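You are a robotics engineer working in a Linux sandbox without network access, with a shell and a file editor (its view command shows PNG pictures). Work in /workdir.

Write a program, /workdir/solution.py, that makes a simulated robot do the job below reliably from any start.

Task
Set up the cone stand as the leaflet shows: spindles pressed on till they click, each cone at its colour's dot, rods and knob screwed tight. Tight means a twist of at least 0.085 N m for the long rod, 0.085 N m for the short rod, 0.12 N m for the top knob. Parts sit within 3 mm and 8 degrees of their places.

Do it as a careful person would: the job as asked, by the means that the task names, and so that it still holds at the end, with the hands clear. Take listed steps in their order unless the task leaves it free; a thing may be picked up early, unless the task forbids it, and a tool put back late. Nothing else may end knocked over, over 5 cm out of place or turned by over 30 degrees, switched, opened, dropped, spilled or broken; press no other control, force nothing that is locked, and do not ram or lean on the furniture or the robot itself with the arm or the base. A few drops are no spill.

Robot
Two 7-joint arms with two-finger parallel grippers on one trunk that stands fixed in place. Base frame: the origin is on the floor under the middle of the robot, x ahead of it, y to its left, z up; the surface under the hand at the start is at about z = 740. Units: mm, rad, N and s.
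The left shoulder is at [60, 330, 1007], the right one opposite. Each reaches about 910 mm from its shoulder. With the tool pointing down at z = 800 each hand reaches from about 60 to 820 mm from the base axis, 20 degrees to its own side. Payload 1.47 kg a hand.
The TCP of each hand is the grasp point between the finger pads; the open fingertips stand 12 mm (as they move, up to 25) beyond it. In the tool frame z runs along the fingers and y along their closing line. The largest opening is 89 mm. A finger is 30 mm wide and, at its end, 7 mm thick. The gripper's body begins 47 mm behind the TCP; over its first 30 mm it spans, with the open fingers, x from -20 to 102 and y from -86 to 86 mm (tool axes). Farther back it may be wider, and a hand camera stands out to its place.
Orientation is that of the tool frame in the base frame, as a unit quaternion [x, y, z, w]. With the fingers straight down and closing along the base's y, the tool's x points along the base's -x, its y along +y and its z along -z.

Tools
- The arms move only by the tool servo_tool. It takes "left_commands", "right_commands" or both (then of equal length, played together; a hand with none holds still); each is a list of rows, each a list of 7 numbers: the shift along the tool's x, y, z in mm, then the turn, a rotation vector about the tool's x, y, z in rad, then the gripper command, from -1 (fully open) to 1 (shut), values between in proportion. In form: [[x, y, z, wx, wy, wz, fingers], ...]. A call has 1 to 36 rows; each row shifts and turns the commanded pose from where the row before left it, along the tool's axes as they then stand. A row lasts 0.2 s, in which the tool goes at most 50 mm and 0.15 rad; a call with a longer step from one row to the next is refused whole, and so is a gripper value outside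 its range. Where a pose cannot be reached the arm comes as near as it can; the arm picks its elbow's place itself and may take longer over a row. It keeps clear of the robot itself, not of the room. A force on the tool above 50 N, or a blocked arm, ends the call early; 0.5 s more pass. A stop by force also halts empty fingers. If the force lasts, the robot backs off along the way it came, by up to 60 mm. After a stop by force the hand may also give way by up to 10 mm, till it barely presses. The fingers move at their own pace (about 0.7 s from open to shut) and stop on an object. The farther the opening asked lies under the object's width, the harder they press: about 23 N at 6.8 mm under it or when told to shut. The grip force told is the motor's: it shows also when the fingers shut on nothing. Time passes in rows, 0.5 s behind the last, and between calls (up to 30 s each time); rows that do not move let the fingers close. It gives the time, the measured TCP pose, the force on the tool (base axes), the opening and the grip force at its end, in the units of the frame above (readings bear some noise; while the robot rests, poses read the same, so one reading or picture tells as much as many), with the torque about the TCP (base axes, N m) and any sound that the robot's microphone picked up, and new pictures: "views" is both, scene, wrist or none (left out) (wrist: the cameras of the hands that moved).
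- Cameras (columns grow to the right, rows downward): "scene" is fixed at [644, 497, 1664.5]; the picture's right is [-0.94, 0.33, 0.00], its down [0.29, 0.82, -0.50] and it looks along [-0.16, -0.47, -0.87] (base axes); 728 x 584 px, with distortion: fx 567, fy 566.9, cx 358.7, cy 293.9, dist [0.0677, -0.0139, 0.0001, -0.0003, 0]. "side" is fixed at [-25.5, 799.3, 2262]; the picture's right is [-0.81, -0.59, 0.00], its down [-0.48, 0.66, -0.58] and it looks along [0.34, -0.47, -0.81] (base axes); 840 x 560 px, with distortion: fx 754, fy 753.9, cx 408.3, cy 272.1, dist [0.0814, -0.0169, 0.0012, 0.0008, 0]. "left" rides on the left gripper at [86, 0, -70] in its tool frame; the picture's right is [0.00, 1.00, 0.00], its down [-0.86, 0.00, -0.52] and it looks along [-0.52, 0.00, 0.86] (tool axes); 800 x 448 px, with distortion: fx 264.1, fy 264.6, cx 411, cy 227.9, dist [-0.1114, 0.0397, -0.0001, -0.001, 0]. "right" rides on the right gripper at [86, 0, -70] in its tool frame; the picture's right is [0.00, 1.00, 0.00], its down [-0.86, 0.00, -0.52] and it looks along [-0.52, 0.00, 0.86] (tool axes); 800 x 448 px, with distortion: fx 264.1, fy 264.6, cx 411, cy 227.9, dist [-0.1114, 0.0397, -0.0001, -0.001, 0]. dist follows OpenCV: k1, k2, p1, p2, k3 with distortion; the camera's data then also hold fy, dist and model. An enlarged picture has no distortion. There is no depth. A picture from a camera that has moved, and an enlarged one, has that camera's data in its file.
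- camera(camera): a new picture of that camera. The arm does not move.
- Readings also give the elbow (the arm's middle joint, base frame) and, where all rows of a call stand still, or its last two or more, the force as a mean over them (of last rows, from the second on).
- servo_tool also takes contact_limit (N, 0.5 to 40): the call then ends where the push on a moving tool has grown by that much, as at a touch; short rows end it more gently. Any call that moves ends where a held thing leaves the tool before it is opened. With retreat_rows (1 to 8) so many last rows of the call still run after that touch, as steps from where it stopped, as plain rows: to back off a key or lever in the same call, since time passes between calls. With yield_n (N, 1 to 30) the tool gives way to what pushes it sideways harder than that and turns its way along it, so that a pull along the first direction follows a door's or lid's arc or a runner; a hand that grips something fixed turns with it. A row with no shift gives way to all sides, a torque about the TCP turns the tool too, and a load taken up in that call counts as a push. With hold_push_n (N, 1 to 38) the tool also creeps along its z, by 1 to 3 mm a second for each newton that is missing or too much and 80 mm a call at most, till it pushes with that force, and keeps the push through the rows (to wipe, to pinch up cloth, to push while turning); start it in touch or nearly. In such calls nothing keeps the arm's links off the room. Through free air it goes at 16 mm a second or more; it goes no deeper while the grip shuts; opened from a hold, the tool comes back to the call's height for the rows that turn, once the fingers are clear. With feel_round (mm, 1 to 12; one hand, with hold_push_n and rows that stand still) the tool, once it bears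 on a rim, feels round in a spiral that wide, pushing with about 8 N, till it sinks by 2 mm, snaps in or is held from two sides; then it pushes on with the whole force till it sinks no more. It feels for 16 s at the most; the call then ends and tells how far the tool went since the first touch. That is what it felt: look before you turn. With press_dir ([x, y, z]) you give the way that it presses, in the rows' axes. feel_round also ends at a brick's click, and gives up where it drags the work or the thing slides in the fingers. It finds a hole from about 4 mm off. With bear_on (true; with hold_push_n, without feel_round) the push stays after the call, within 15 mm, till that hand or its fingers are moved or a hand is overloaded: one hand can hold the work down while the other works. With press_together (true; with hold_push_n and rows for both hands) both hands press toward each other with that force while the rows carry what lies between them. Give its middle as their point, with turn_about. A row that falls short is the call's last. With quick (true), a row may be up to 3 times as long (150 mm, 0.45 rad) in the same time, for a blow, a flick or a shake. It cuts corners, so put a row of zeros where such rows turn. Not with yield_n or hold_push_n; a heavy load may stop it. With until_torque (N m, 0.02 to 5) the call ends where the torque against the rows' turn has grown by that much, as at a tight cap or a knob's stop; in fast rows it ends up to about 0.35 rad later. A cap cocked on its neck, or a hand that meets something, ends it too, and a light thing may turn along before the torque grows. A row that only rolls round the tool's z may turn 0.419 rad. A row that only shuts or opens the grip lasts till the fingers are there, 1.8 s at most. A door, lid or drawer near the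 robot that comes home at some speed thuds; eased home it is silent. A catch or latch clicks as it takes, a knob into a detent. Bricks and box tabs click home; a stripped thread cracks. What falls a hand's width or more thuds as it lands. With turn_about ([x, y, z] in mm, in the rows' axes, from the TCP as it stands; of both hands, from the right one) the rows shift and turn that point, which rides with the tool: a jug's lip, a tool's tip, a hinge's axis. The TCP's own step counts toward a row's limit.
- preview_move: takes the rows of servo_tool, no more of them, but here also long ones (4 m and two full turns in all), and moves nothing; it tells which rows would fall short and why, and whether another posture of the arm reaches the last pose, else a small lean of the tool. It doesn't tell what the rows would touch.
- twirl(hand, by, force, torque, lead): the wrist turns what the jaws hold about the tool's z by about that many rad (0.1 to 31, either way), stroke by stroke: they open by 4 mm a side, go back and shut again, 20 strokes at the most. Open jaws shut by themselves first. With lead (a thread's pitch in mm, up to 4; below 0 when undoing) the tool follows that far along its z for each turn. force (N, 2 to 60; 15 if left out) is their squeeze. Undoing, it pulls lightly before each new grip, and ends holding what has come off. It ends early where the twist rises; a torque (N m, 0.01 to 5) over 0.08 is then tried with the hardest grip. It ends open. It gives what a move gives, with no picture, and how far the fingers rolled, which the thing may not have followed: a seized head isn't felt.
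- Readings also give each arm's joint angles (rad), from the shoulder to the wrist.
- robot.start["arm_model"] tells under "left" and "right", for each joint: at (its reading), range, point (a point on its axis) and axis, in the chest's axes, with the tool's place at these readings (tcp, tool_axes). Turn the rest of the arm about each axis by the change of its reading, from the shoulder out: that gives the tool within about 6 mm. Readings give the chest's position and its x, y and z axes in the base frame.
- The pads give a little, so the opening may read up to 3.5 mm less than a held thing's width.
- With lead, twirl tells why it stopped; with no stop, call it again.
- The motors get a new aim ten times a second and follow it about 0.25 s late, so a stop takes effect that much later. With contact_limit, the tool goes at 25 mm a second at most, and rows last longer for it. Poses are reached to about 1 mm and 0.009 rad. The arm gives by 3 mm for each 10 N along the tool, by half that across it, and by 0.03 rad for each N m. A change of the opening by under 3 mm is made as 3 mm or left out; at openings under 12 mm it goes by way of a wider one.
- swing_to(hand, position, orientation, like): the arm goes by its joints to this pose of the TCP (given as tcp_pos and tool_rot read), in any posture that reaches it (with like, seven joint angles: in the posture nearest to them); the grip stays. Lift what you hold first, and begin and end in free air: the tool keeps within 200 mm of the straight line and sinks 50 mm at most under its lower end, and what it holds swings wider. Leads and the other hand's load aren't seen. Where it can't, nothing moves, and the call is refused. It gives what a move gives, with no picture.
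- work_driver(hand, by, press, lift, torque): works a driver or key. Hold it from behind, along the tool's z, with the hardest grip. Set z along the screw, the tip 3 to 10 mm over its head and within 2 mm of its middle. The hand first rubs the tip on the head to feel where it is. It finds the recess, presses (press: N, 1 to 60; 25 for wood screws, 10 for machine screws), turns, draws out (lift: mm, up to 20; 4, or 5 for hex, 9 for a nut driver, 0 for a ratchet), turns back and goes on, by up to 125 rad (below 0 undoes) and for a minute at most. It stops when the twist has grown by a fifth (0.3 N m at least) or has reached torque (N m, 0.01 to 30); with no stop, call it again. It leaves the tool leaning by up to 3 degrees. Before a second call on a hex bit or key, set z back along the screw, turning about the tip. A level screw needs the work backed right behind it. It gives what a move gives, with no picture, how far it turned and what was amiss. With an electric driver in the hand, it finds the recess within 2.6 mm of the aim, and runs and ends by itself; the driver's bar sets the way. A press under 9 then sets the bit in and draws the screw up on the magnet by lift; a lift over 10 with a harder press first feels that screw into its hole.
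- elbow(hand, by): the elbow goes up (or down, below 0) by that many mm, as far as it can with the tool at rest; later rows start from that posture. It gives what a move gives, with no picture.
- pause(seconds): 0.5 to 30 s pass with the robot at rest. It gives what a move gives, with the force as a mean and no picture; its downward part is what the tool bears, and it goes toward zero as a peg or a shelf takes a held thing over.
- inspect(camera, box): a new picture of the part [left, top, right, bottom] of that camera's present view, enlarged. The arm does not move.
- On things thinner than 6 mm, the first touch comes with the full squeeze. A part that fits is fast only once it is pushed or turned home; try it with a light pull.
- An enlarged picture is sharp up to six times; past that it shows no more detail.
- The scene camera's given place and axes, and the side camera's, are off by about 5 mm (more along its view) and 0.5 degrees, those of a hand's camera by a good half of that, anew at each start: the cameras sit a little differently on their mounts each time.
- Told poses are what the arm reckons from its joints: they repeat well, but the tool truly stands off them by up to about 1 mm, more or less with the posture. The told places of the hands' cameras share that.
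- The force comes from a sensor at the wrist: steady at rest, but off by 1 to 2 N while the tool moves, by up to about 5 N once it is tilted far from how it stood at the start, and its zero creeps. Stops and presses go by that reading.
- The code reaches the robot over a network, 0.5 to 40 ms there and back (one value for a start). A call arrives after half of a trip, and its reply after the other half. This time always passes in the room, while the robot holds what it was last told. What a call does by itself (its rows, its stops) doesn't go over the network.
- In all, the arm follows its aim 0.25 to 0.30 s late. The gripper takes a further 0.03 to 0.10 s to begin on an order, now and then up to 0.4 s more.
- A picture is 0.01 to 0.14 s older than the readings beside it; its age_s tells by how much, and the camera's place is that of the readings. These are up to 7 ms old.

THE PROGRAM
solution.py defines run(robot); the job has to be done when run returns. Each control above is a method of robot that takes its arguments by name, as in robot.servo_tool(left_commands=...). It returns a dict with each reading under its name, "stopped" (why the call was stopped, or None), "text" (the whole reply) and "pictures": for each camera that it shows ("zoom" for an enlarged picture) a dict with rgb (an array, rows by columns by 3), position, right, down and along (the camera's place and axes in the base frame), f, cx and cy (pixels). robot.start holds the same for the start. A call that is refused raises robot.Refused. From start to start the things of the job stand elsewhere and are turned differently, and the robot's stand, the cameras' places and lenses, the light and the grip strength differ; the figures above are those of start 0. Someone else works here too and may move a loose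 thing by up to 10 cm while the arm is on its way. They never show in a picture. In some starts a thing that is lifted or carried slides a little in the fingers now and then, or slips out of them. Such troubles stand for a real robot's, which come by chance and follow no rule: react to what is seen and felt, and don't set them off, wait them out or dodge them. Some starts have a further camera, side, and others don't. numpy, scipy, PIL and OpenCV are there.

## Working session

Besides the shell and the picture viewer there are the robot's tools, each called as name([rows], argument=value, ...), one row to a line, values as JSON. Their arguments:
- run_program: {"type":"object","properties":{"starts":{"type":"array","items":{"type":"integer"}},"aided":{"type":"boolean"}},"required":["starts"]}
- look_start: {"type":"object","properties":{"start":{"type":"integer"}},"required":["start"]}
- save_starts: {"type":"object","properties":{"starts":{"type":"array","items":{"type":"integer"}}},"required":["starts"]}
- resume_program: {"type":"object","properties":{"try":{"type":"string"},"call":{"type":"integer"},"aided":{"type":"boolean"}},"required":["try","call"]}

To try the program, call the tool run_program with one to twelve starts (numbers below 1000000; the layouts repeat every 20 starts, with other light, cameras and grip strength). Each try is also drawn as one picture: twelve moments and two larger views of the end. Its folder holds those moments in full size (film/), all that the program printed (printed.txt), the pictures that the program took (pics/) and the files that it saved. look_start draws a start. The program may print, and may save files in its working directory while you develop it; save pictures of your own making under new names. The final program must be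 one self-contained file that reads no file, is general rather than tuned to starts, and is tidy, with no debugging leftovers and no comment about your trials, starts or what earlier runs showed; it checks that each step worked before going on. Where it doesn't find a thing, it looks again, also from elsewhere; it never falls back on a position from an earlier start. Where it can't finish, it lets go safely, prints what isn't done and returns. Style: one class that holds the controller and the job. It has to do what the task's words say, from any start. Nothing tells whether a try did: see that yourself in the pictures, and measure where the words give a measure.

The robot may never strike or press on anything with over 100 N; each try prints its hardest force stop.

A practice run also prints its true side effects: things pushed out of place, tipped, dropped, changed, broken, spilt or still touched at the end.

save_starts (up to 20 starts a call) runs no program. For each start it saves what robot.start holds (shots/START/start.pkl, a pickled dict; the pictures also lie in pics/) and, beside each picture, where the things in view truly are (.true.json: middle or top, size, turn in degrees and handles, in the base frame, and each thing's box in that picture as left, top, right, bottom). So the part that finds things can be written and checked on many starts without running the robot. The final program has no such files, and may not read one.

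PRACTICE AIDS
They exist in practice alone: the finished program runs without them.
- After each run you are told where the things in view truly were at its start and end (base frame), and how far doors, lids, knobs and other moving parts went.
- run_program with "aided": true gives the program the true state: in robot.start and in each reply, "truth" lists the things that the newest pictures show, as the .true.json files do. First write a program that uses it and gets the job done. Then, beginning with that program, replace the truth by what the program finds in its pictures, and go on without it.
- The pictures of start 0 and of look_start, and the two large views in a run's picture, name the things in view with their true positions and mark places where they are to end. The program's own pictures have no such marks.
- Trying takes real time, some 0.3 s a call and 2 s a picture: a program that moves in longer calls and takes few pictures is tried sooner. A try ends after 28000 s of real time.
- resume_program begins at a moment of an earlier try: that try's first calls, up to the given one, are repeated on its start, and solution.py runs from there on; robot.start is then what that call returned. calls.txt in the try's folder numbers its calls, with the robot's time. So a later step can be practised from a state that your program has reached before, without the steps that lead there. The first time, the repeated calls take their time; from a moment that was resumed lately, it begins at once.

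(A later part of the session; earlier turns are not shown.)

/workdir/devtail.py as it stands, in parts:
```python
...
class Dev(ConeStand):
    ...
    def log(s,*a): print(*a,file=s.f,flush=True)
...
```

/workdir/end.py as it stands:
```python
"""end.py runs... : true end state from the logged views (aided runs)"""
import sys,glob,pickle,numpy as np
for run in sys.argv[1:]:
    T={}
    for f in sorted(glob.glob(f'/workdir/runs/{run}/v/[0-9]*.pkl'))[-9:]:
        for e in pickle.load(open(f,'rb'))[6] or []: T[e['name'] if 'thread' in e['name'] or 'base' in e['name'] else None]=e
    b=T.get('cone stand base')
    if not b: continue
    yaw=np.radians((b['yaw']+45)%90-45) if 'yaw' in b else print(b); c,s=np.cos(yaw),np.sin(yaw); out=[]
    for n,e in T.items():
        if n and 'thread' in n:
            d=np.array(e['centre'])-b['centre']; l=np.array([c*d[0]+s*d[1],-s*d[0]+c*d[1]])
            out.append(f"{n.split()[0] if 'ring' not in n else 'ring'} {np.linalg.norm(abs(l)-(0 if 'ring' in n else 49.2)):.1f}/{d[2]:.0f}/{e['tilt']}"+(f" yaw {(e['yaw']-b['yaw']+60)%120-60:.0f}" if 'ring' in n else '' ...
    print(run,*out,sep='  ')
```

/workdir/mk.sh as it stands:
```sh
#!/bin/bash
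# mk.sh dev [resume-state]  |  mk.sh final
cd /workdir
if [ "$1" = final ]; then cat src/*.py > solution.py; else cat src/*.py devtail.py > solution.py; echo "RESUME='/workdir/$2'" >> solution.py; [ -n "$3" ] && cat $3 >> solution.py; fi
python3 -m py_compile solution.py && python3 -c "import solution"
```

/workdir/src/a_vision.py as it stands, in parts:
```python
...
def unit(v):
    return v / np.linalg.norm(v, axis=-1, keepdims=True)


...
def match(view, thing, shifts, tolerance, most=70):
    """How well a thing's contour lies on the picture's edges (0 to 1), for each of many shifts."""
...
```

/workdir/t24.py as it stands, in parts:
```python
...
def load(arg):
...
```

```bash
cd /workdir && grep -n "hardest" runs/032_start14/log.txt | head -2 | cut -c1-260; n=$(grep -n "hardest" runs/032_start14/log.txt | head -1 | cut -d: -f1); sed -n "$((n-12)),$((n+3))p" runs/032_start14/log.txt | cut -c1-170; grep -l "hardest press" runs/0[2-3]*/log.txt; python3 - <<'EOF'
import glob,pickle
last=None
for f in sorted(glob.glob('/workdir/runs/032_start14/v/[0-9]*.pkl')):
    d=pickle.load(open(f,'rb'))
    for e in d[6] or []:
        if 'ring' in e['name'] and e['yaw']!=last: last=e['yaw']; print(f[-7:],d[7],e['yaw'])
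EOF
```

```text
178:1161 servo l [515.3, 149.3, 914.1] F [-1.3, 0.9, 0.1] Tz -0.14 o 27.2 j 0.215 t 1460 the left wrist leant on something, up to 72 N hardest press of base, trunk or arm so far: 37 N stops so far: 1 stopped in row 4 (left hand): the arm was blocke
179:1162 servo l [515.2, 149.3, 914.1] F [-1.3, 0.7, 0.2] Tz -0.11 o 45.1 j 0.215 t 1462 heard: thud hardest press of base, trunk or arm so far: 37 N stops so far: 1
  settle knob [157] play 0.0 d [-1.1 -0.8  0. ] axis [0.0, 0.0, 1.0] score 0.86 
1151 servo l [457.1, 53.4, 825.9] F [-0.4, -0.3, 0.4] Tz -0.01 o 45.9 j 0.08 t 1443
1152 servo l [456.8, 54.5, 825.7] F [-0.3, -0.4, 0.4] Tz -0.02 o 45.9 j 0.087 t 1444
1153 servo l [457.2, 53.6, 826.9] F [-0.7, -0.4, 0.3] Tz -0.01 o 45.9 j 0.089 t 1445
1154 servo l [456.5, 53.6, 773.7] F [-0.2, -0.8, 0.7] Tz -0.01 o 45.9 j 0.094 t 1448 cont=5
1155 servo l [456.4, 53.6, 773.8] F [0.0, -0.7, 0.5] Tz -0.01 o 27.2 j 0.086 t 1449
1156 servo l [456.4, 54.0, 803.2] F [-0.4, 0.0, 0.3] Tz -0.02 o 27.2 j 0.084 t 1451 cont=6
1157 swing l [477.3, 85.8, 835.4] F [-0.8, -0.4, 0.3] Tz 0.02 o 27.2 j [0.5, 0.1, 0.1, 2.4, -1.3, 0.3, 0.5] t 1453
REFUSED swing_to it found no way there; nothing moved
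1158 servo l [498.7, 114.9, 868.1] F [-1.0, -0.1, 0.3] Tz -0.03 o 27.2 j 0.712 t 1456
1159 swing l [520.2, 147.5, 900.3] F [-1.1, 0.8, 0.5] Tz -0.13 o 27.2 j [1.2, 0.4, -0.5, 2.6, -2.3, 1.5, 0.0] t 1457
  FORCED DROP toss 135.0
1161 servo l [515.3, 149.3, 914.1] F [-1.3, 0.9, 0.1] Tz -0.14 o 27.2 j 0.215 t 1460 the left wrist leant on something, up to 72 N hardest press of base, trunk or arm so 
1162 servo l [515.2, 149.3, 914.1] F [-1.3, 0.7, 0.2] Tz -0.11 o 45.1 j 0.215 t 1462 heard: thud hardest press of base, trunk or arm so far: 37 N stops so far: 1
1163 servo l [515.2, 149.4, 914.1] F [-1.3, 0.7, 0.1] Tz -0.12 o 0.0 j 0.215 t 1463 hardest press of base, trunk or arm so far: 37 N stops so far: 1
!!!!! MISHAP 1163 the knob slipped out of the fingers
runs/032_start14/log.txt
121.pkl 936 -89.0
193.pkl 1374 -46.0
```

```bash
cd /workdir && cat > x2.py <<'EOF'
FLIP=[1]
_gs,_pd=grasp_styles,Dev.put_down
def grasp_styles(thing,floor,lean):
    L=_gs(thing,floor,lean)
    if FLIP and thing.kind=='knob': L=[(c,st) for c,st in L for g in [st(thing)] if g is not None and g.axes[:,2]@thing.axis>0.3]
    return L
def pd(s,h):
    if FLIP:
        FLIP.pop(); H=s.holds[h]; H.up=unit(np.array([-np.copysign(0.85,H.axis[0]),0,-1])); s.log('  FLIP',H.axis@H.up)
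    _pd(s,h)
Dev.put_down=pd
EOF
./mk.sh dev 032_start14:1305 x2.py; sed -n '1305p;1306p' runs/032_start14/calls.txt; wc -l runs/032_start14/calls.txt
```

```text
1305 1606.8 s inspect
1306 1636.5 s swing_to
1621 runs/032_start14/calls.txt
```

resume_program(try="032_start14", call=1305, aided=true)

```text
start 14: the program ran to its end; ended at 1879 s after 181 calls; force stops 0; side effects: none; picture: runs/033_start14/film.png
truly, at the start (base frame, mm): cone stand base middle [498.0, -125.0, 752.0], turned -88.0 degrees; cone pad middle [349.0, 267.0, 750.0], turned -91.0 degrees; cone holder middle [429.0, 265.0, 763.0], turned -91.0 degrees; yellow thread cone middle [601.0, -453.0, 787.0], turned -165.0 degrees; cone pad middle [347.0, 189.0, 750.0], turned -91.0 degrees; cone holder middle [428.0, 94.0, 763.0], turned 81.0 degrees; red thread cone middle [572.0, -284.0, 787.0], turned -101.0 degrees; cone pad middle [345.0, 111.0, 750.0], turned -91.0 degrees; cone holder middle [599.0, 95.0, 757.0], turned 110.0 degrees; green thread cone middle [465.0, -547.0, 793.0], turned -88.0 degrees; cone pad middle [344.0, 33.0, 750.0], turned -91.0 degrees; cone holder middle [424.0, 31.0, 763.0], turned -91.0 degrees; blue thread cone middle [660.0, -363.0, 787.0], turned -176.0 degrees; thread guide ring middle [318.0, -505.0, 755.0], turned -88.0 degrees; cone spindle middle [499.0, 263.0, 775.0], turned -91.0 degrees; cone spindle middle [623.0, 227.0, 746.0], turned 132.0 degrees
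truly, at the end (base frame, mm): cone stand base middle [497.0, -125.0, 752.0], turned -88.0 degrees; cone pad middle [447.0, -76.0, 758.0], turned -50.0 degrees; yellow thread cone middle [448.0, -79.0, 810.0], turned -165.0 degrees; cone pad middle [545.0, -74.0, 758.0], turned -69.0 degrees; red thread cone middle [451.0, -175.0, 810.0], turned -101.0 degrees; cone pad middle [548.0, -172.0, 758.0], turned -72.0 degrees; cone holder middle [450.0, -176.0, 783.0], turned 91.0 degrees; green thread cone middle [543.0, -76.0, 810.0], turned -153.0 degrees; cone pad middle [450.0, -176.0, 758.0], turned -161.0 degrees; blue thread cone middle [548.0, -172.0, 810.0], turned -77.0 degrees; thread guide ring middle [497.0, -125.0, 920.0], turned -89.0 degrees; cone spindle middle [450.0, -175.0, 783.0], turned -153.0 degrees; long rod middle [497.0, -125.0, 807.0], turned -58.0 degrees; short rod middle [497.0, -125.0, 894.0], turned -51.0 degrees; top knob middle [497.0, -125.0, 938.0], turned 50.0 degrees; cone tray middle [361.0, -433.0, 747.0], turned -88.0 degrees
The cone stand is set up.
calls 1486 views 197 real 206
```

```bash
cd /workdir && W=125 ./lg 032_start14 1332 1370 | cut -c1-125; W=190 ./lg 033_start14 | grep -E '=====|MISHAP|settle|plan|rise|REFUSED|put_down|set_aside|SHORTFALL|FORCED|FLIP|^    ' | head -40
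```

```text
1332 servo l [465.0,52.8,774.5] F [-0.1,0.0,1.0] Tz -0.05 o 27.7 j 0.166 t 1667 cont=4 hardest press of base,trunk or arm so 
1333 servo l [464.9,52.8,774.5] F [0.0,-0.3,0.6] Tz -0.05 o 43.7 j 0.166 t 1668 hardest press of base,trunk or arm so far: 37
1334 servo l [465.0,52.5,834.8] F [0.2,-0.9,0.3] Tz -0.08 o 43.7 j 0.18 t 1669 hardest press of base,trunk or arm so far: 37 
  plan right right [461.4  54.1 750.3] [-0.44,0.16,0.89] cost 0.2 {'spin': 2.79,'lean': 0.0,'narrow': 0.0} lean 0 
1335 swing l [443.5,159.2,909.6] F [0.0,-0.5,0.3] Tz -0.05 o 43.7 j [0.4,0.3,0.0,1.8,0.0,1.5,0.2] t 1672 hardest press of bas
1336 swing l [421.7,265.2,985.3] F [-0.2,-0.6,0.5] Tz -0.03 o 43.7 j [0.2,-0.2,0.0,2.1,-0.0,1.4,0.1] t 1673 hardest press of 
1337 swing l [400.5,369.0,1060.3] F [-0.5,0.0,0.6] Tz -0.01 o 43.7 j [-0.1,-0.5,-0.0,2.2,-0.0,1.4,-0.1] t 1675 hardest press 
1339 servo r [399.9,-370.0,1060.1] F [0.4,-0.6,0.6] Tz 0.0 o 46.5 j -0.119 t 1677 hardest press of base,trunk or arm so far: 
1340 swing r [404.8,-260.0,1021.5] F [0.3,-0.3,0.6] Tz 0.0 o 46.5 j [0.2,-0.5,0.0,2.4,-0.1,1.2,0.3] t 1678 hardest press of b
1341 swing r [410.1,-150.9,981.7] F [0.2,-0.9,0.6] Tz 0.03 o 46.5 j [0.6,-0.4,-0.0,2.4,-0.2,1.0,0.7] t 1680 hardest press of 
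1342 swing r [415.3,-40.9,943.1] F [0.2,-0.7,0.6] Tz 0.04 o 46.5 j [0.8,-0.1,0.0,2.3,-0.4,0.9,1.2] t 1682 hardest press of ba
1343 swing r [420.5,68.6,904.1] F [-0.2,-0.9,0.7] Tz 0.07 o 46.5 j [1.0,0.2,0.0,2.0,-0.6,0.9,1.7] t 1683 hardest press of bas
1344 swing r [420.0,68.3,833.6] F [0.6,-1.0,0.4] Tz 0.05 o 46.5 j [1.0,0.4,-0.0,2.1,-0.7,0.7,1.9] t 1684 hardest press of bas
1347 servo r [388.2,17.0,855.9] F [0.1,-1.0,0.7] Tz 0.07 o 46.5 j 1.878 t 1687 hardest press of base,trunk or arm so far: 37 
1349 servo r [420.8,69.7,834.3] F [-0.1,-0.7,0.7] Tz 0.06 o 46.5 j 1.869 t 1688 hardest press of base,trunk or arm so far: 37
  settle knob [189,190] play 0.7 d [3.4 1.7 0.1] axis [-0.29,-0.01,0.96] score 0.24 
1351 servo r [389.1,16.3,855.3] F [-0.1,-1.0,0.7] Tz 0.07 o 46.5 j 1.88 t 1689 hardest press of base,trunk or arm so far: 37 
1353 servo r [421.0,69.1,834.2] F [-0.3,-1.0,0.5] Tz 0.06 o 46.5 j 1.873 t 1691 hardest press of base,trunk or arm so far: 37
  settle knob [191,192] play 6.0 d [ 3.4  0.1 -5.6] axis [-0.03,0.04,1.0] score 0.74 
1354 servo r [462.6,57.7,836.5] F [0.4,-0.4,0.7] Tz 0.0 o 46.5 j 1.236 t 1693 hardest press of base,trunk or arm so far: 37 N
1355 servo r [461.5,57.3,835.2] F [0.2,-0.2,0.5] Tz 0.0 o 46.5 j 1.237 t 1694 hardest press of base,trunk or arm so far: 37 N
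1356 servo r [461.3,58.1,836.6] F [0.1,-0.4,0.8] Tz 0.01 o 46.5 j 1.246 t 1695 hardest press of base,trunk or arm so far: 37 
1357 servo r [464.1,55.9,772.2] F [-0.3,-0.4,0.5] Tz 0.01 o 46.5 j 1.267 t 1698 cont=5 hardest press of base,trunk or arm so 
1358 servo r [463.8,55.7,772.3] F [0.2,-0.7,0.7] Tz 0.01 o 27.7 j 1.26 t 1699 hardest press of base,trunk or arm so far: 37 N
1359 servo r [463.9,55.8,802.6] F [0.3,-0.7,0.7] Tz 0.0 o 27.7 j 1.246 t 1701 cont=6 hardest press of base,trunk or arm so fa
1360 swing r [464.0,55.4,872.4] F [0.1,-0.6,0.6] Tz 0.0 o 27.7 j [0.8,0.4,0.0,1.8,-0.1,0.9,1.2] t 1704 hardest press of base,
1361 swing r [405.7,-34.5,872.5] F [-0.1,-0.6,0.4] Tz 0.03 o 27.7 j [0.8,-0.0,-0.0,2.4,-0.5,0.6,2.0] t 1706 hardest press of 
1362 swing r [346.8,-124.4,871.7] F [-0.2,-1.2,0.3] Tz 0.11 o 27.7 j [0.7,-0.4,0.0,2.9,-1.1,0.5,2.9] t 1708 hardest press of 
REFUSED swing_to it found no way there; nothing moved
1363 servo r [387.8,-196.7,878.8] F [-0.3,-1.2,0.1] Tz 0.12 o 27.7 j 3.063 t 1709 right hand out of reach,approached as far a
1364 swing r [462.4,-331.2,890.5] F [-0.3,-1.3,0.5] Tz 0.17 o 27.7 j [-0.2,0.1,0.2,3.1,0.0,-1.0,2.4] t 1712 hardest press of 
1365 swing r [520.3,-433.8,900.1] F [-0.6,-1.4,0.2] Tz 0.2 o 27.7 j [-1.4,0.7,1.0,2.8,-0.3,-1.1,2.5] t 1714 hardest press of 
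  FORCED DROP toss 70.0
1367 servo r [520.1,-433.7,899.4] F [-0.6,-1.5,0.4] Tz 0.22 o 45.6 j 2.531 t 1716 heard: thud hardest press of base,trunk or 
1368 servo r [520.1,-433.7,899.4] F [-0.6,-1.5,0.4] Tz 0.23 o 0.0 j 2.531 t 1717 hardest press of base,trunk or arm so far: 3
!!!!! MISHAP 1368 the knob slipped out of the fingers
===== recover 1368
1369 swing r [520.7,-433.3,994.4] F [-0.6,-1.7,0.5] Tz 0.24 o 0.0 j [1.2,-0.9,-1.3,2.9,0.4,-0.8,2.1] t 1721 hardest press of 
1370 swing r [485.9,-340.1,1007.7] F [-0.6,-1.6,0.2] Tz 0.2 o 0.0 j [0.3,-0.5,-0.1,2.6,2.1,-0.2,0.1] t 1724 hardest press of 
===== 1305 knob real 0 
  plan left right [489.1 140.9 756. ] [-0.94,0.01,0.34] cost 36.5 {'floor': 745.97,'way': -1.0,'pitch': -0.75,'rock': 0.0,'cover': 28.0,'lift': 0.0,'narrow': 0.0} lean 0 CRAMPED
  settle knob [187,188] play 0.7 d [ 0.  -0.6 -0.3] axis [-0.96,-0.01,0.26] score 0.68 
  FLIP -0.9306698963197124
  put_down
  plan right left [460.9  56.4 767.1] [-0.34,-0.12,-0.93] cost 1.0 {'spin': 4.01,'lean': 0.0,'narrow': 0.0} lean 0 
  settle knob [189,190] play 0.7 d [-2.5  0.6 -1.1] axis [-0.1,-0.06,-0.99] score 0.84 
  settle knob [191,192] play 2.0 d [-4.4  1.2 -0.9] axis [0.13,0.99,-0.0] score 0.84 
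  settle short rod [194] play 0 d [ 0.   0.1 -0. ] axis [0.0,-0.0,1.0] score 0.51 
  rise 4.4 xy [0.2 0.3]
  settle cone [196,197] play 0 d [-0.3  0.3 -0. ] axis [0.0,-0.0,1.0] score 0.58 blue
  settle cone [196,197] play 0 d [-1.7 -1.5  0. ] axis [0.0,-0.0,1.0] score 0.62 green
  settle cone [196,197] play 0 d [ 0.1 -0.5  0. ] axis [0.0,0.0,1.0] score 0.91 red
  settle cone [196,197] play 0 d [ 0.5 -1.2  0. ] axis [0.0,-0.0,1.0] score 0.68 yellow
  settle ring [196,197] play 0 d [-0.4 -1.  -0. ] axis [0.0,0.0,1.0] score 0.62 
  settle knob [196,197] play 0 d [-0.8 -0.4 -0. ] axis [0.0,-0.0,1.0] score 0.71 
```

```bash
cd /workdir && ./mk.sh dev "" x0.py && cp -r src src_034 && df -h /workdir | tail -1 && du -sh runs
```

```text
/dev/vda        252G  9.9G   72G  13% /
8.3G	runs
```

run_program(starts=[22,26,29,30,35,36,38], aided=true)

```text
start 22: the program ran to its end; ended at 1703 s after 1227 calls; force stops 0; side effects: none; picture: runs/034_start22/film.png
truly, at the start (base frame, mm): cone stand base middle [597.0, -41.0, 752.0], turned -95.0 degrees; cone pad middle [455.0, 362.0, 750.0], turned -90.0 degrees; cone holder middle [535.0, 362.0, 763.0], turned -90.0 degrees; yellow thread cone middle [605.0, -338.0, 793.0], turned -18.0 degrees; cone pad middle [455.0, 284.0, 750.0], turned -90.0 degrees; cone holder middle [564.0, 307.0, 763.0], turned -171.0 degrees; red thread cone middle [571.0, -211.0, 793.0], turned 40.0 degrees; cone pad middle [455.0, 206.0, 750.0], turned -90.0 degrees; cone holder middle [701.0, 209.0, 757.0], turned 9.0 degrees; green thread cone middle [617.0, -432.0, 793.0], turned -90.0 degrees; cone pad middle [455.0, 128.0, 750.0], turned -90.0 degrees; cone holder middle [521.0, 151.0, 763.0], turned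 -35.0 degrees; blue thread cone middle [706.0, -220.0, 787.0], turned -30.0 degrees; thread guide ring middle [472.0, -385.0, 755.0], turned -90.0 degrees; cone spindle middle [605.0, 362.0, 775.0], turned -90.0 degrees; cone spindle middle [637.0, 254.0, 754.0], turned 12.0 degrees
truly, at the end (base frame, mm): cone stand base middle [596.0, -41.0, 752.0], turned -95.0 degrees; cone pad middle [552.0, 11.0, 758.0], turned -116.0 degrees; cone holder middle [552.0, 12.0, 783.0], turned -122.0 degrees; yellow thread cone middle [553.0, 11.0, 810.0], turned -7.0 degrees; cone pad middle [649.0, 3.0, 758.0], turned -121.0 degrees; cone holder middle [544.0, -86.0, 783.0], turned 159.0 degrees; red thread cone middle [545.0, -87.0, 810.0], turned 40.0 degrees; cone pad middle [641.0, -94.0, 758.0], turned -71.0 degrees; cone holder middle [649.0, 3.0, 783.0], turned -10.0 degrees; green thread cone middle [650.0, 3.0, 810.0], turned -160.0 degrees; cone pad middle [544.0, -85.0, 758.0], turned -150.0 degrees; cone holder middle [641.0, -94.0, 783.0], turned -65.0 degrees; blue thread cone middle [641.0, -94.0, 810.0], turned 59.0 degrees; thread guide ring middle [597.0, -41.0, 920.0], turned -95.0 degrees; cone spindle middle [649.0, 4.0, 783.0], turned -119.0 degrees; cone spindle middle [543.0, -85.0, 783.0], turned 119.0 degrees
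Trouble: the pad isn't where it was.
The cone stand is set up.
calls 1227 views 162 real 1143

start 26: the program ran to its end; ended at 1919 s after 1437 calls; force stops 0; side effects: none; picture: runs/034_start26/film.png
truly, at the start (base frame, mm): cone stand base middle [606.0, -35.0, 752.0], turned -87.0 degrees; cone pad middle [455.0, 362.0, 750.0], turned -90.0 degrees; cone holder middle [535.0, 362.0, 763.0], turned -90.0 degrees; yellow thread cone middle [700.0, -362.0, 787.0], turned -101.0 degrees; cone pad middle [455.0, 284.0, 750.0], turned -90.0 degrees; cone holder middle [534.0, 261.0, 763.0], turned 42.0 degrees; red thread cone middle [601.0, -199.0, 793.0], turned -89.0 degrees; cone pad middle [455.0, 206.0, 750.0], turned -90.0 degrees; cone holder middle [535.0, 206.0, 763.0], turned -90.0 degrees; green thread cone middle [606.0, -432.0, 793.0], turned -89.0 degrees; cone pad middle [455.0, 128.0, 750.0], turned -90.0 degrees; cone holder middle [535.0, 128.0, 763.0], turned -90.0 degrees; blue thread cone middle [697.0, -273.0, 787.0], turned -51.0 degrees; thread guide ring middle [447.0, -397.0, 755.0], turned -39.0 degrees; cone spindle middle [574.0, 370.0, 752.0], turned 30.0 degrees; cone spindle middle [590.0, 309.0, 752.0], turned -84.0 degrees
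truly, at the end (base frame, mm): cone stand base middle [606.0, -35.0, 752.0], turned -87.0 degrees; cone pad middle [554.0, 11.0, 758.0], turned 150.0 degrees; cone holder middle [652.0, 16.0, 783.0], turned -130.0 degrees; yellow thread cone middle [555.0, 11.0, 810.0], turned -111.0 degrees; cone pad middle [652.0, 16.0, 758.0], turned -120.0 degrees; cone holder middle [554.0, 11.0, 783.0], turned 22.0 degrees; red thread cone middle [560.0, -88.0, 810.0], turned -109.0 degrees; cone pad middle [657.0, -81.0, 758.0], turned -78.0 degrees; cone holder middle [560.0, -87.0, 783.0], turned -70.0 degrees; green thread cone middle [651.0, 16.0, 810.0], turned -76.0 degrees; cone pad middle [559.0, -87.0, 758.0], turned -157.0 degrees; cone holder middle [657.0, -81.0, 783.0], turned -83.0 degrees; blue thread cone middle [657.0, -80.0, 810.0], turned 19.0 degrees; thread guide ring middle [606.0, -35.0, 920.0], turned 28.0 degrees; cone spindle middle [560.0, -87.0, 783.0], turned 134.0 degrees; cone spindle middle [658.0, -82.0, 783.0], turned 97.0 degrees
Trouble: the spindle slipped out of the fingers.
Trouble: the cone slid in the fingers.
The cone stand is set up.
calls 1437 views 193 real 1292

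start 29: the program ran to its end; ended at 1648 s after 1217 calls; force stops 0; side effects: none; picture: runs/034_start29/film.png
truly, at the start (base frame, mm): cone stand base middle [507.0, 15.0, 752.0], turned -90.0 degrees; cone pad middle [355.0, 412.0, 750.0], turned -90.0 degrees; cone holder middle [435.0, 412.0, 763.0], turned -90.0 degrees; yellow thread cone middle [493.0, -311.0, 793.0], turned -85.0 degrees; cone pad middle [355.0, 334.0, 750.0], turned -90.0 degrees; cone holder middle [435.0, 334.0, 763.0], turned -90.0 degrees; red thread cone middle [598.0, -136.0, 787.0], turned -106.0 degrees; cone pad middle [355.0, 256.0, 750.0], turned -90.0 degrees; cone holder middle [602.0, 270.0, 757.0], turned -106.0 degrees; green thread cone middle [500.0, -388.0, 793.0], turned -85.0 degrees; cone pad middle [355.0, 178.0, 750.0], turned -90.0 degrees; cone holder middle [449.0, 218.0, 763.0], turned -141.0 degrees; blue thread cone middle [485.0, -233.0, 793.0], turned -85.0 degrees; thread guide ring middle [351.0, -355.0, 755.0], turned -85.0 degrees; cone spindle middle [495.0, 419.0, 752.0], turned 104.0 degrees; cone spindle middle [485.0, 372.0, 752.0], turned 157.0 degrees
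truly, at the end (base frame, mm): cone stand base middle [507.0, 15.0, 752.0], turned -90.0 degrees; cone pad middle [457.0, 64.0, 758.0], turned 150.0 degrees; cone holder middle [458.0, -34.0, 783.0], turned -141.0 degrees; yellow thread cone middle [458.0, 62.0, 810.0], turned -95.0 degrees; cone pad middle [556.0, -34.0, 758.0], turned -130.0 degrees; cone holder middle [458.0, 64.0, 783.0], turned -123.0 degrees; red thread cone middle [458.0, -33.0, 810.0], turned -105.0 degrees; cone pad middle [556.0, 64.0, 758.0], turned -120.0 degrees; cone holder middle [556.0, 64.0, 783.0], turned -146.0 degrees; green thread cone middle [556.0, 64.0, 810.0], turned -174.0 degrees; cone pad middle [458.0, -33.0, 758.0], turned -140.0 degrees; cone holder middle [556.0, -33.0, 783.0], turned -163.0 degrees; blue thread cone middle [556.0, -32.0, 810.0], turned 5.0 degrees; thread guide ring middle [507.0, 16.0, 920.0], turned -90.0 degrees; cone spindle middle [458.0, 64.0, 783.0], turned 144.0 degrees; cone spindle middle [458.0, -34.0, 783.0], turned 138.0 degrees
Trouble: the cone isn't where it was.
The cone stand is set up.
calls 1217 views 162 real 1077

start 30: the program ran to its end; ended at 1749 s after 1244 calls; force stops 0; side effects: none; picture: runs/034_start30/film.png
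truly, at the start (base frame, mm): cone stand base middle [560.0, 11.0, 752.0], turned -97.0 degrees; cone pad middle [405.0, 412.0, 750.0], turned -90.0 degrees; cone holder middle [553.0, 424.0, 763.0], turned -45.0 degrees; yellow thread cone middle [736.0, -309.0, 787.0], turned 84.0 degrees; cone pad middle [405.0, 334.0, 750.0], turned -90.0 degrees; cone holder middle [572.0, 366.0, 763.0], turned -103.0 degrees; red thread cone middle [529.0, -177.0, 793.0], turned -93.0 degrees; cone pad middle [405.0, 256.0, 750.0], turned -90.0 degrees; cone holder middle [647.0, 357.0, 757.0], turned -61.0 degrees; green thread cone middle [516.0, -411.0, 793.0], turned -93.0 degrees; cone pad middle [405.0, 178.0, 750.0], turned -90.0 degrees; cone holder middle [485.0, 178.0, 763.0], turned -90.0 degrees; blue thread cone middle [627.0, -202.0, 787.0], turned -114.0 degrees; thread guide ring middle [374.0, -356.0, 755.0], turned -93.0 degrees; cone spindle middle [691.0, 421.0, 746.0], turned 123.0 degrees; cone spindle middle [670.0, 279.0, 746.0], turned 13.0 degrees
truly, at the end (base frame, mm): cone stand base middle [560.0, 11.0, 752.0], turned -97.0 degrees; cone pad middle [517.0, 66.0, 758.0], turned 150.0 degrees; cone holder middle [518.0, 65.0, 783.0], turned -86.0 degrees; yellow thread cone middle [518.0, 66.0, 810.0], turned 64.0 degrees; cone pad middle [615.0, 54.0, 758.0], turned -120.0 degrees; cone holder middle [506.0, -32.0, 783.0], turned -114.0 degrees; red thread cone middle [506.0, -31.0, 810.0], turned -43.0 degrees; cone pad middle [602.0, -44.0, 758.0], turned -119.0 degrees; cone holder middle [614.0, 53.0, 783.0], turned -101.0 degrees; green thread cone middle [614.0, 54.0, 810.0], turned 77.0 degrees; cone pad middle [505.0, -32.0,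 758.0], turned -150.0 degrees; cone holder middle [603.0, -43.0, 783.0], turned -111.0 degrees; blue thread cone middle [603.0, -42.0, 810.0], turned -54.0 degrees; thread guide ring middle [559.0, 10.0, 920.0], turned -97.0 degrees; cone spindle middle [505.0, -32.0, 783.0], turned 108.0 degrees; cone spindle middle [614.0, 53.0, 783.0], turned 109.0 degrees
Trouble: the fingers met something beside the spindle.
The cone stand is set up.
calls 1244 views 161 real 1155

start 35: the program ran to its end; ended at 2233 s after 1625 calls; force stops 0; side effects: none; picture: runs/034_start35/film.png
truly, at the start (base frame, mm): cone stand base middle [598.0, -41.0, 752.0], turned -94.0 degrees; cone pad middle [452.0, 377.0, 750.0], turned -94.0 degrees; cone holder middle [511.0, 363.0, 763.0], turned 103.0 degrees; yellow thread cone middle [624.0, -359.0, 793.0], turned -91.0 degrees; cone pad middle [447.0, 299.0, 750.0], turned -94.0 degrees; cone holder middle [700.0, 225.0, 757.0], turned -39.0 degrees; red thread cone middle [630.0, -217.0, 793.0], turned -90.0 degrees; cone pad middle [432.0, 226.0, 750.0], turned -128.0 degrees; cone holder middle [610.0, 324.0, 763.0], turned 169.0 degrees; green thread cone middle [622.0, -437.0, 793.0], turned -91.0 degrees; cone pad middle [436.0, 143.0, 750.0], turned -94.0 degrees; cone holder middle [512.0, 159.0, 763.0], turned -99.0 degrees; blue thread cone middle [625.0, -281.0, 793.0], turned -91.0 degrees; thread guide ring middle [478.0, -387.0, 755.0], turned -91.0 degrees; cone spindle middle [687.0, 369.0, 746.0], turned 8.0 degrees; cone spindle middle [576.0, 273.0, 752.0], turned -13.0 degrees
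truly, at the end (base frame, mm): cone stand base middle [594.0, -40.0, 752.0], turned -93.0 degrees; cone pad middle [548.0, 11.0, 758.0], turned -34.0 degrees; cone holder middle [547.0, 11.0, 783.0], turned 53.0 degrees; yellow thread cone middle [548.0, 10.0, 810.0], turned -81.0 degrees; cone pad middle [645.0, 6.0, 758.0], turned -127.0 degrees; cone holder middle [543.0, -87.0, 783.0], turned -68.0 degrees; red thread cone middle [544.0, -88.0, 810.0], turned -90.0 degrees; cone pad middle [642.0, -91.0, 758.0], turned -97.0 degrees; cone holder middle [646.0, 6.0, 783.0], turned 138.0 degrees; green thread cone middle [646.0, 5.0, 810.0], turned 18.0 degrees; cone pad middle [544.0, -86.0, 758.0], turned -63.0 degrees; cone holder middle [641.0, -91.0, 783.0], turned -128.0 degrees; blue thread cone middle [641.0, -91.0, 810.0], turned -40.0 degrees; thread guide ring middle [594.0, -40.0, 920.0], turned -92.0 degrees; cone spindle middle [548.0, 11.0, 783.0], turned 111.0 degrees; cone spindle middle [646.0, 6.0, 783.0], turned 131.0 degrees
Trouble: the spindle slipped out of the fingers.
Trouble: the holder for the yellow corner won't go on.
Trouble: the cone slipped out of the fingers.
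The cone stand is set up.
calls 1625 views 231 real 1528

start 36: the program ran to its end; ended at 2277 s after 1688 calls; force stops 0; side effects: none; picture: runs/034_start36/film.png
truly, at the start (base frame, mm): cone stand base middle [551.0, -30.0, 752.0], turned -84.0 degrees; cone pad middle [405.0, 362.0, 750.0], turned -90.0 degrees; cone holder middle [485.0, 362.0, 763.0], turned -90.0 degrees; yellow thread cone middle [524.0, -365.0, 793.0], turned 109.0 degrees; cone pad middle [405.0, 284.0, 750.0], turned -90.0 degrees; cone holder middle [574.0, 283.0, 763.0], turned 75.0 degrees; red thread cone middle [647.0, -200.0, 787.0], turned -92.0 degrees; cone pad middle [405.0, 206.0, 750.0], turned -90.0 degrees; cone holder middle [497.0, 215.0, 763.0], turned 10.0 degrees; green thread cone middle [546.0, -440.0, 793.0], turned -86.0 degrees; cone pad middle [405.0, 128.0, 750.0], turned -90.0 degrees; cone holder middle [485.0, 128.0, 763.0], turned -90.0 degrees; blue thread cone middle [525.0, -256.0, 793.0], turned 151.0 degrees; thread guide ring middle [398.0, -404.0, 755.0], turned -86.0 degrees; cone spindle middle [629.0, 366.0, 746.0], turned 118.0 degrees; cone spindle middle [631.0, 277.0, 746.0], turned 151.0 degrees
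truly, at the end (base frame, mm): cone stand base middle [550.0, -29.0, 752.0], turned -83.0 degrees; cone pad middle [496.0, 15.0, 758.0], turned 139.0 degrees; cone holder middle [593.0, 26.0, 783.0], turned -120.0 degrees; yellow thread cone middle [496.0, 14.0, 810.0], turned 129.0 degrees; cone pad middle [592.0, 26.0, 758.0], turned -119.0 degrees; cone holder middle [496.0, 14.0, 783.0], turned 39.0 degrees; red thread cone middle [508.0, -82.0, 810.0], turned -92.0 degrees; cone pad middle [604.0, -72.0, 758.0], turned -49.0 degrees; cone holder middle [508.0, -83.0, 783.0], turned -20.0 degrees; green thread cone middle [593.0, 27.0, 810.0], turned -143.0 degrees; cone pad middle [507.0, -83.0, 758.0], turned -151.0 degrees; cone holder middle [604.0, -71.0, 783.0], turned -108.0 degrees; blue thread cone middle [604.0, -71.0, 810.0], turned -109.0 degrees; thread guide ring middle [550.0, -29.0, 920.0], turned -83.0 degrees; cone spindle middle [605.0, -71.0, 783.0], turned 132.0 degrees; cone spindle middle [593.0, 26.0, 783.0], turned 135.0 degrees
Trouble: the spindle slipped out of the fingers.
Trouble: the spindle slipped out of the fingers.
Trouble: the cone slipped out of the fingers.
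Trouble: the ring slid in the fingers.
The cone stand is set up.
calls 1688 views 252 real 1471

start 38: the program ran to its end; ended at 1719 s after 1215 calls; force stops 0; side effects: none; picture: runs/034_start38/film.png
truly, at the start (base frame, mm): cone stand base middle [503.0, 62.0, 752.0], turned -91.0 degrees; cone pad middle [336.0, 457.0, 750.0], turned -87.0 degrees; cone holder middle [416.0, 462.0, 763.0], turned -87.0 degrees; yellow thread cone middle [482.0, -255.0, 793.0], turned -91.0 degrees; cone pad middle [341.0, 379.0, 750.0], turned -87.0 degrees; cone holder middle [435.0, 371.0, 763.0], turned 87.0 degrees; red thread cone middle [605.0, -156.0, 787.0], turned 34.0 degrees; cone pad middle [345.0, 301.0, 750.0], turned -87.0 degrees; cone holder middle [437.0, 282.0, 763.0], turned 24.0 degrees; green thread cone middle [480.0, -333.0, 793.0], turned -91.0 degrees; cone pad middle [349.0, 223.0, 750.0], turned -87.0 degrees; cone holder middle [416.0, 216.0, 763.0], turned -123.0 degrees; blue thread cone middle [484.0, -177.0, 793.0], turned -91.0 degrees; thread guide ring middle [336.0, -282.0, 755.0], turned -91.0 degrees; cone spindle middle [595.0, 483.0, 746.0], turned 118.0 degrees; cone spindle middle [478.0, 412.0, 752.0], turned 21.0 degrees
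truly, at the end (base frame, mm): cone stand base middle [502.0, 63.0, 752.0], turned -91.0 degrees; cone pad middle [454.0, 112.0, 758.0], turned 153.0 degrees; cone holder middle [452.0, 14.0, 783.0], turned -147.0 degrees; yellow thread cone middle [454.0, 112.0, 810.0], turned -111.0 degrees; cone pad middle [551.0, 12.0, 758.0], turned -47.0 degrees; cone holder middle [454.0, 112.0, 783.0], turned 47.0 degrees; red thread cone middle [453.0, 15.0, 810.0], turned 24.0 degrees; cone pad middle [552.0, 110.0, 758.0], turned -106.0 degrees; cone holder middle [552.0, 111.0, 783.0], turned 12.0 degrees; green thread cone middle [553.0, 112.0, 810.0], turned -171.0 degrees; cone pad middle [453.0, 15.0, 758.0], turned -46.0 degrees; cone holder middle [551.0, 13.0, 783.0], turned -155.0 degrees; blue thread cone middle [550.0, 13.0, 810.0], turned -11.0 degrees; thread guide ring middle [502.0, 63.0, 920.0], turned -91.0 degrees; cone spindle middle [552.0, 111.0, 783.0], turned 118.0 degrees; cone spindle middle [454.0, 112.0, 783.0], turned 152.0 degrees
Trouble: the pad isn't where it was.
The cone stand is set up.
calls 1215 views 161 real 1120
```

```bash
cd /workdir; python3 end.py $(ls runs | grep ^034); for r in 22 38 29 30; do echo "--- $r"; grep -B9 -m1 MISHAP runs/034_start$r/log.txt | grep -v swing | cut -c1-160; done
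```

```text
034_start22  yellow 2.2/58/0  red 2.6/58/0  green 1.0/58/0  blue 0.4/58/0  ring 1.0/168/0 yaw 0
034_start26  yellow 0.9/58/0  red 1.4/58/0  green 1.7/58/0  blue 1.7/58/0  ring 0.0/168/0 yaw -5
034_start29  yellow 2.2/58/0  red 1.2/58/0  green 0.3/58/0  blue 2.2/58/0  ring 1.0/168/0 yaw 0
034_start30  yellow 0.9/58/0  red 1.2/58/0  green 0.8/58/0  blue 1.8/58/0  ring 1.4/168/0 yaw 0
034_start35  yellow 1.8/58/0  red 2.2/58/0  green 1.6/58/0  blue 0.8/58/0  ring 0.0/168/0 yaw 1
034_start36  yellow 0.8/58/0  red 2.0/58/0  green 1.2/58/0  blue 1.2/58/0  ring 0.0/168/0 yaw 0
034_start38  yellow 1.1/58/0  red 1.1/58/0  green 1.2/58/0  blue 0.3/58/0  ring 0.0/168/0 yaw 0
--- 22
450 servo l [400.1, 369.3, 1059.9] F [-0.4, 0.8, 1.2] Tz 0.02 o 66.5 j -0.117 t 566
  settle pad [75] play 0.0 d [-4.  -0.2  0. ] axis [-0.0, 0.0, 1.0] score 0.01 
456 servo l [515.4, 360.9, 841.7] F [-0.2, 0.9, 1.4] Tz -0.01 o 66.5 j 1.513 t 572
458 servo l [454.9, 361.1, 816.6] F [-0.4, 0.5, 0.9] Tz 0.02 o 66.5 j 1.492 t 573
  settle pad [76, 77] play 6.0 d [-8.1 -6.9  8.4] axis [0.33, -0.12, 0.94] score 0.03 
!!!!! MISHAP 458 the pad isn't where it was
--- 38
366 servo l [400.1, 369.7, 1060.0] F [0.2, 0.8, 1.2] Tz 0.0 o 65.6 j -0.113 t 453
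  settle pad [63] play 0.0 d [-1.3  4.8  0. ] axis [-0.0, 0.0, 1.0] score 0.02 
373 servo l [340.2, 318.4, 841.7] F [0.5, 0.8, 1.0] Tz 0.01 o 65.6 j -0.009 t 459
375 servo l [340.1, 378.3, 816.9] F [-0.2, 0.4, 1.4] Tz 0.01 o 65.6 j -0.169 t 460
  settle pad [64, 65] play 6.0 d [-0.8  6.2  8.4] axis [0.41, -0.1, 0.91] score 0.04 
!!!!! MISHAP 375 the pad isn't where it was
--- 29
865 servo r [555.5, 64.5, 910.9] F [0.2, -0.6, -0.9] Tz 0.02 o 57.8 j 2.405 t 1178
  settle cone [112] play 0.0 d [-4.4 -4.2 -0. ] axis [-0.0, 0.0, 1.0] score 0.09 yellow
873 servo r [617.5, -192.8, 921.3] F [0.3, -0.4, -0.3] Tz 0.01 o 57.8 j -0.106 t 1187
875 servo r [596.4, -137.0, 895.7] F [0.8, -0.9, -0.5] Tz 0.02 o 57.8 j 0.01 t 1188
  settle cone [113, 114] play 6.0 d [  1.4 -13.8  -3.6] axis [-0.21, 0.21, 0.95] score 0.12 yellow
!!!!! MISHAP 875 the cone isn't where it was
--- 30
339 servo l [529.4, 154.3, 825.0] F [-0.5, -0.4, 0.6] Tz -0.01 o 21.6 j -0.428 t 417
  settle spindle [60, 61] play 3.0 d [ 0.7 -0.1 -0.3] axis [0.71, -0.71, -0.02] score 0.82 
340 servo l [528.7, 154.4, 824.8] F [-0.5, 0.2, 0.2] Tz 0.0 o 29.7 j -0.426 t 419
343 servo l [512.0, 171.8, 824.9] F [-0.4, 0.3, 0.3] Tz 0.0 o 29.7 j -0.45 t 421
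344 servo l [512.0, 171.6, 805.3] F [-0.5, 0.4, 0.7] Tz 0.0 o 29.7 j -0.438 t 423 cont=5 stopped in row 7 (left hand): the force on the t
345 servo l [512.3, 171.7, 805.3] F [-0.4, 0.3, 0.4] Tz 0.0 o 29.7 j -0.436 t 424 cont=5 stopped in row 3 (left hand): the force on the t
346 servo l [512.2, 171.9, 805.2] F [-0.3, 0.1, 0.2] Tz 0.0 o 29.7 j -0.438 t 425 cont=5 stopped in row 3 (left hand): the force on the t
347 servo l [511.1, 172.0, 857.3] F [-0.5, 0.2, 0.3] Tz -0.01 o 29.7 j -0.438 t 426
!!!!! MISHAP 347 the fingers met something beside the spindle
```

```bash
cd /workdir && n=$(grep -n "won't go on" runs/034_start35/log.txt | cut -d: -f1); sed -n "$((n-75)),$((n+1))p" runs/034_start35/log.txt | grep -v swing | sed -E 's/stopped in row/STOP/; s/, /,/g' | cut -c1-150
```

```text
751 servo l [543.5,-87.1,867.4] F [0.0,0.4,-0.2] Tz 0.02 o 29.6 j 0.01 t 945
752 servo l [543.7,-86.8,807.8] F [0.2,0.4,0.0] Tz 0.02 o 29.6 j 0.012 t 949 cont=4 STOP 16 (left hand): the force on the 
  rise 0.4 xy [-0.1  0.3]
753 servo l [543.7,-86.8,807.7] F [0.3,0.5,0.0] Tz 0.02 o 46.4 j 0.012 t 950
754 servo l [544.0,-87.4,854.8] F [0.1,0.4,-0.3] Tz 0.02 o 46.4 j 0.014 t 952
  settle holder [124] play 0 d [-0.6  0.4  0. ] axis [-0.0,-0.0,1.0] score 0.78 
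===== 755 holder for the yellow corner real 721 
  plan left left [511.8 362.5 745.8] [-0.0,0.0,1.0] cost 0.0 {'spin': 3.14,'lean': 0.0,'narrow': 0.0} lean 0 
756 servo l [544.0,-87.2,854.3] F [0.2,0.4,-0.3] Tz 0.02 o 46.4 j 0.014 t 954
  settle holder [125] play 0.0 d [-0.5 -0.2  0. ] axis [0.0,0.0,1.0] score 0.86 
765 servo l [511.7,362.6,842.1] F [0.1,0.3,-0.3] Tz 0.02 o 46.4 j -0.073 t 964
766 servo l [510.5,361.6,842.0] F [0.3,0.4,-0.2] Tz 0.02 o 46.4 j -0.075 t 965
767 servo l [512.0,362.6,842.5] F [0.2,0.4,-0.1] Tz 0.02 o 46.4 j -0.07 t 965
768 servo l [511.6,362.8,786.1] F [0.1,0.2,-0.3] Tz 0.02 o 46.4 j -0.073 t 969 cont=5
769 servo l [511.4,362.8,786.1] F [-0.1,0.2,-0.3] Tz 0.02 o 29.2 j -0.073 t 970
770 servo l [511.4,362.7,816.3] F [0.1,0.3,-0.3] Tz 0.01 o 29.2 j -0.072 t 972 cont=6
  HOLD 126 holder true-believed (tool) [-0.7 -0.4  2.6] tilt 0 0
  HOLD 127 holder true-believed (tool) [-0.6 -0.3  2.6] tilt 0 0
  settle spindle [127] play 0 d [-0.2 -0.1  0. ] axis [-0.0,0.0,1.0] score 0.92 
777 servo l [549.2,10.4,866.0] F [0.8,0.2,0.2] Tz 0.02 o 28.4 j 0.063 t 978
778 servo l [548.9,9.8,865.8] F [0.1,0.4,-0.2] Tz 0.01 o 28.4 j 0.066 t 980
779 servo l [549.1,10.9,865.8] F [0.1,0.3,-0.1] Tz 0.02 o 28.4 j 0.056 t 981
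780 servo l [549.2,10.7,808.9] F [-0.2,0.1,0.2] Tz 0.02 o 28.4 j 0.061 t 984 cont=4 STOP 16 (left hand): the force on the 
781 servo l [549.2,10.7,808.9] F [-0.1,0.2,0.0] Tz 0.02 o 28.4 j 0.061 t 986 cont=4 STOP 2 (left hand): the force on the t
782 servo l [549.2,10.7,808.9] F [0.0,0.1,-0.1] Tz 0.02 o 28.4 j 0.061 t 986 cont=4 STOP 2 (left hand): the force on the t
  rise 3.0 xy [ 0.2 -0. ]
783 servo l [547.6,11.7,808.9] F [0.8,0.1,-0.1] Tz 0.03 o 28.4 j 0.07 t 994 hold=8 feel=4 the left tool went since the first touch: [-1.6,STOP 3 (left
784 servo l [547.6,11.6,808.9] F [0.4,0.2,-0.2] Tz 0.03 o 28.4 j 0.07 t 994 cont=4 STOP 2 (left hand): the force on the t
785 servo l [547.8,11.5,808.9] F [0.0,0.5,-0.2] Tz 0.02 o 28.4 j 0.07 t 996 cont=4 STOP 2 (left hand): the force on the t
786 servo l [547.7,11.5,808.9] F [-0.2,0.4,-0.2] Tz 0.02 o 28.4 j 0.07 t 997 cont=4 STOP 2 (left hand): the force on the t
  rise 3.0 xy [-0.4  0.4]
787 servo l [547.8,11.6,870.8] F [-0.1,0.3,-0.3] Tz 0.02 o 28.4 j 0.068 t 1000 cont=6
  HOLD 128 holder true-believed (tool) [-0.2  0.3  2.4] tilt 1 0
  HOLD 129 holder true-believed (tool) [-0.3  0.3  2.4] tilt 1 0
  settle spindle [129] play 0 d [ 0.7 -0.5  0. ] axis [-0.0,0.0,1.0] score 0.91 
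792 servo l [549.2,10.6,865.6] F [-0.2,0.5,-0.6] Tz 0.01 o 28.4 j 0.075 t 1004
793 servo l [549.4,11.0,866.0] F [0.2,0.3,-0.2] Tz 0.02 o 28.4 j 0.063 t 1004
794 servo l [549.7,10.7,866.3] F [0.0,0.4,-0.3] Tz 0.02 o 28.4 j 0.066 t 1005
795 servo l [548.9,11.1,809.2] F [0.1,0.3,0.2] Tz 0.02 o 28.4 j 0.072 t 1009 cont=4 STOP 16 (left hand): the force on the 
796 servo l [548.9,11.1,809.2] F [0.1,0.5,0.0] Tz 0.02 o 28.4 j 0.072 t 1010 cont=4 STOP 2 (left hand): the force on the t
797 servo l [548.9,11.1,809.2] F [0.2,0.4,-0.1] Tz 0.02 o 28.4 j 0.072 t 1011 cont=4 STOP 2 (left hand): the force on the t
  rise 3.3 xy [-0.6  0.6]
798 servo l [547.5,11.2,809.0] F [0.3,0.4,-0.3] Tz 0.03 o 28.4 j 0.086 t 1019 hold=8 feel=4 the left tool went since the first touch: [-1.8,STOP 3 (le
799 servo l [547.9,11.3,808.9] F [0.5,0.4,-0.3] Tz 0.02 o 28.4 j 0.087 t 1020 cont=4 STOP 2 (left hand): the force on the t
800 servo l [548.0,11.2,808.9] F [0.3,0.3,-0.1] Tz 0.02 o 28.4 j 0.087 t 1021 cont=4 STOP 2 (left hand): the force on the t
801 servo l [547.9,11.1,808.9] F [0.2,0.4,0.2] Tz 0.02 o 28.4 j 0.087 t 1022 cont=4 STOP 2 (left hand): the force on the t
  rise 3.0 xy [-0.8  0.3]
802 servo l [547.8,10.6,871.4] F [0.1,0.2,-0.4] Tz 0.02 o 28.4 j 0.084 t 1026 cont=6
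  HOLD 130 holder true-believed (tool) [-0.7  0.1  2.5] tilt 1 0
  HOLD 131 holder true-believed (tool) [-0.7  0.1  2.5] tilt 1 0
  settle spindle [131] play 0 d [-0.1 -0.2  0. ] axis [-0.0,0.0,1.0] score 0.91 
807 servo l [548.3,10.9,866.2] F [0.4,0.0,-0.6] Tz 0.02 o 28.4 j 0.07 t 1029
808 servo l [547.8,11.0,865.8] F [0.3,0.4,-0.5] Tz 0.01 o 28.4 j 0.07 t 1030
809 servo l [548.9,10.9,866.0] F [0.2,0.4,-0.3] Tz 0.02 o 28.4 j 0.077 t 1030
810 servo l [547.9,11.0,809.0] F [0.3,0.5,0.1] Tz 0.02 o 28.4 j 0.068 t 1034 cont=4 STOP 16 (left hand): the force on the 
811 servo l [547.9,11.0,809.0] F [0.3,0.4,0.0] Tz 0.02 o 28.4 j 0.068 t 1035 cont=4 STOP 2 (left hand): the force on the t
812 servo l [547.9,11.0,809.0] F [0.3,0.5,0.0] Tz 0.02 o 28.4 j 0.068 t 1036 cont=4 STOP 2 (left hand): the force on the t
  rise 3.1 xy [-0.3  0.3]
813 servo l [546.5,11.8,808.9] F [0.7,0.2,0.0] Tz 0.01 o 28.4 j 0.075 t 1043 hold=8 feel=4 the left tool went since the first touch: [-1.3,STOP 3 (lef
814 servo l [546.6,11.8,808.9] F [0.3,0.3,0.2] Tz 0.02 o 28.4 j 0.077 t 1044 cont=4 STOP 2 (left hand): the force on the t
815 servo l [546.6,11.7,808.9] F [0.3,0.4,0.1] Tz 0.02 o 28.4 j 0.077 t 1045 cont=4 STOP 2 (left hand): the force on the t
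816 servo l [546.9,11.5,808.9] F [0.1,0.5,0.0] Tz 0.01 o 28.4 j 0.077 t 1046 cont=4 STOP 2 (left hand): the force on the t
  rise 3.0 xy [-0.5  0.4]
817 servo l [546.8,11.8,871.1] F [0.2,0.6,-0.5] Tz 0.01 o 28.4 j 0.075 t 1050 cont=6
!!!!! MISHAP 817 the holder for the yellow corner won't go on
===== recover 817
```

```bash
cd /workdir && cat > t25.py <<'EOF'
import sys,glob,pickle,re,os,numpy as np
np.set_printoptions(precision=1,suppress=True)
rows=[]
for run in sorted(glob.glob('runs/02[68]_*')+glob.glob('runs/03[4-9]_*')+glob.glob('runs/0[4-9]*')):
    if len(sys.argv)>1 and not any(os.path.basename(run).startswith(a) for a in sys.argv[1:]): continue
    L=open(run+'/log.txt').read().split('\n'); last={}; step=None
    for l in L:
        if l.startswith('=====') and 'real' in l: step=l
        m=re.match(r'  settle cone \[(\d+)\] play 0 d \[([^\]]*)\].* (\w+)$',l)
        if m and step and 'cone for' in step: last[m[3]]=(int(m[1]),np.array(m[2].split(),float))
    for col,(i,d) in last.items():
        hand,pic,op,fix,white,hold,truth,n=pickle.load(open(f'{run}/v/{i:03d}.pkl','rb'))
        T={e['name']:e for e in truth or []}
        b=T.get('cone stand base'); c=T.get(col+' thread cone')
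        if not b or not c: continue
        yaw=np.radians((b['yaw']+45)%90-45); R=np.array([[np.cos(yaw),-np.sin(yaw)],[np.sin(yaw),np.cos(yaw)]])
        l=R.T@(np.array(c['centre'])-b['centre'])[:2]; off=R@(l-np.sign(l)*49.2)
        v=np.array(c['centre'][:2])-pic['position'][:2]; v/=np.linalg.norm(v); M=np.array([v,[-v[1],v[0]]])
        rows.append(np.r_[M@off,M@d[:2],off,d[:2],l-np.sign(l)*49.2,(l-np.sign(l)*49.2)@np.sign(l)/2**.5])
rows=np.array(rows); print(len(rows)); np.set_printoptions(precision=2)
print('true along/across, seen along/across, true xy, seen xy, local, radial'); print(rows.mean(0)); print(rows.std(0)); print('true-seen',(rows[:,:2]-rows[:,2:4]).mean(0),(rows[:,:2]-rows[:,2:4]).std(0))
print(np.sort(np.linalg.norm(rows[:,:2],axis=1))[-12:]); print(c,b)
EOF
python3 t25.py
```

```text
78
true along/across, seen along/across, true xy, seen xy, local, radial
[-0.65  0.1   0.06 -0.02  0.24 -0.05 -0.12  0.02  0.24 -0.04 -0.58]
[0.79 0.8  0.61 0.52 0.82 0.97 0.61 0.51 0.84 0.96 0.78]
true-seen [-0.7   0.12] [0.58 0.66]
[1.78 1.8  1.8  1.83 1.84 2.02 2.16 2.21 2.21 2.24 2.38 2.63]
{'name': 'yellow thread cone', 'centre': [454.0, 112.0, 810.0], 'size': [50.0, 50.0, 94.0], 'yaw': -111.0, 'tilt': 0, 'foot_top_z': [763.0, 857.0]} {'name': 'cone stand base', 'centre': [502.0, 63.0, 752.0], 'size': [180.0, 180.0, 24.0], 'yaw': -91.0, 'tilt': 0, 'foot_top_z': [740.0, 764.0]}
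```

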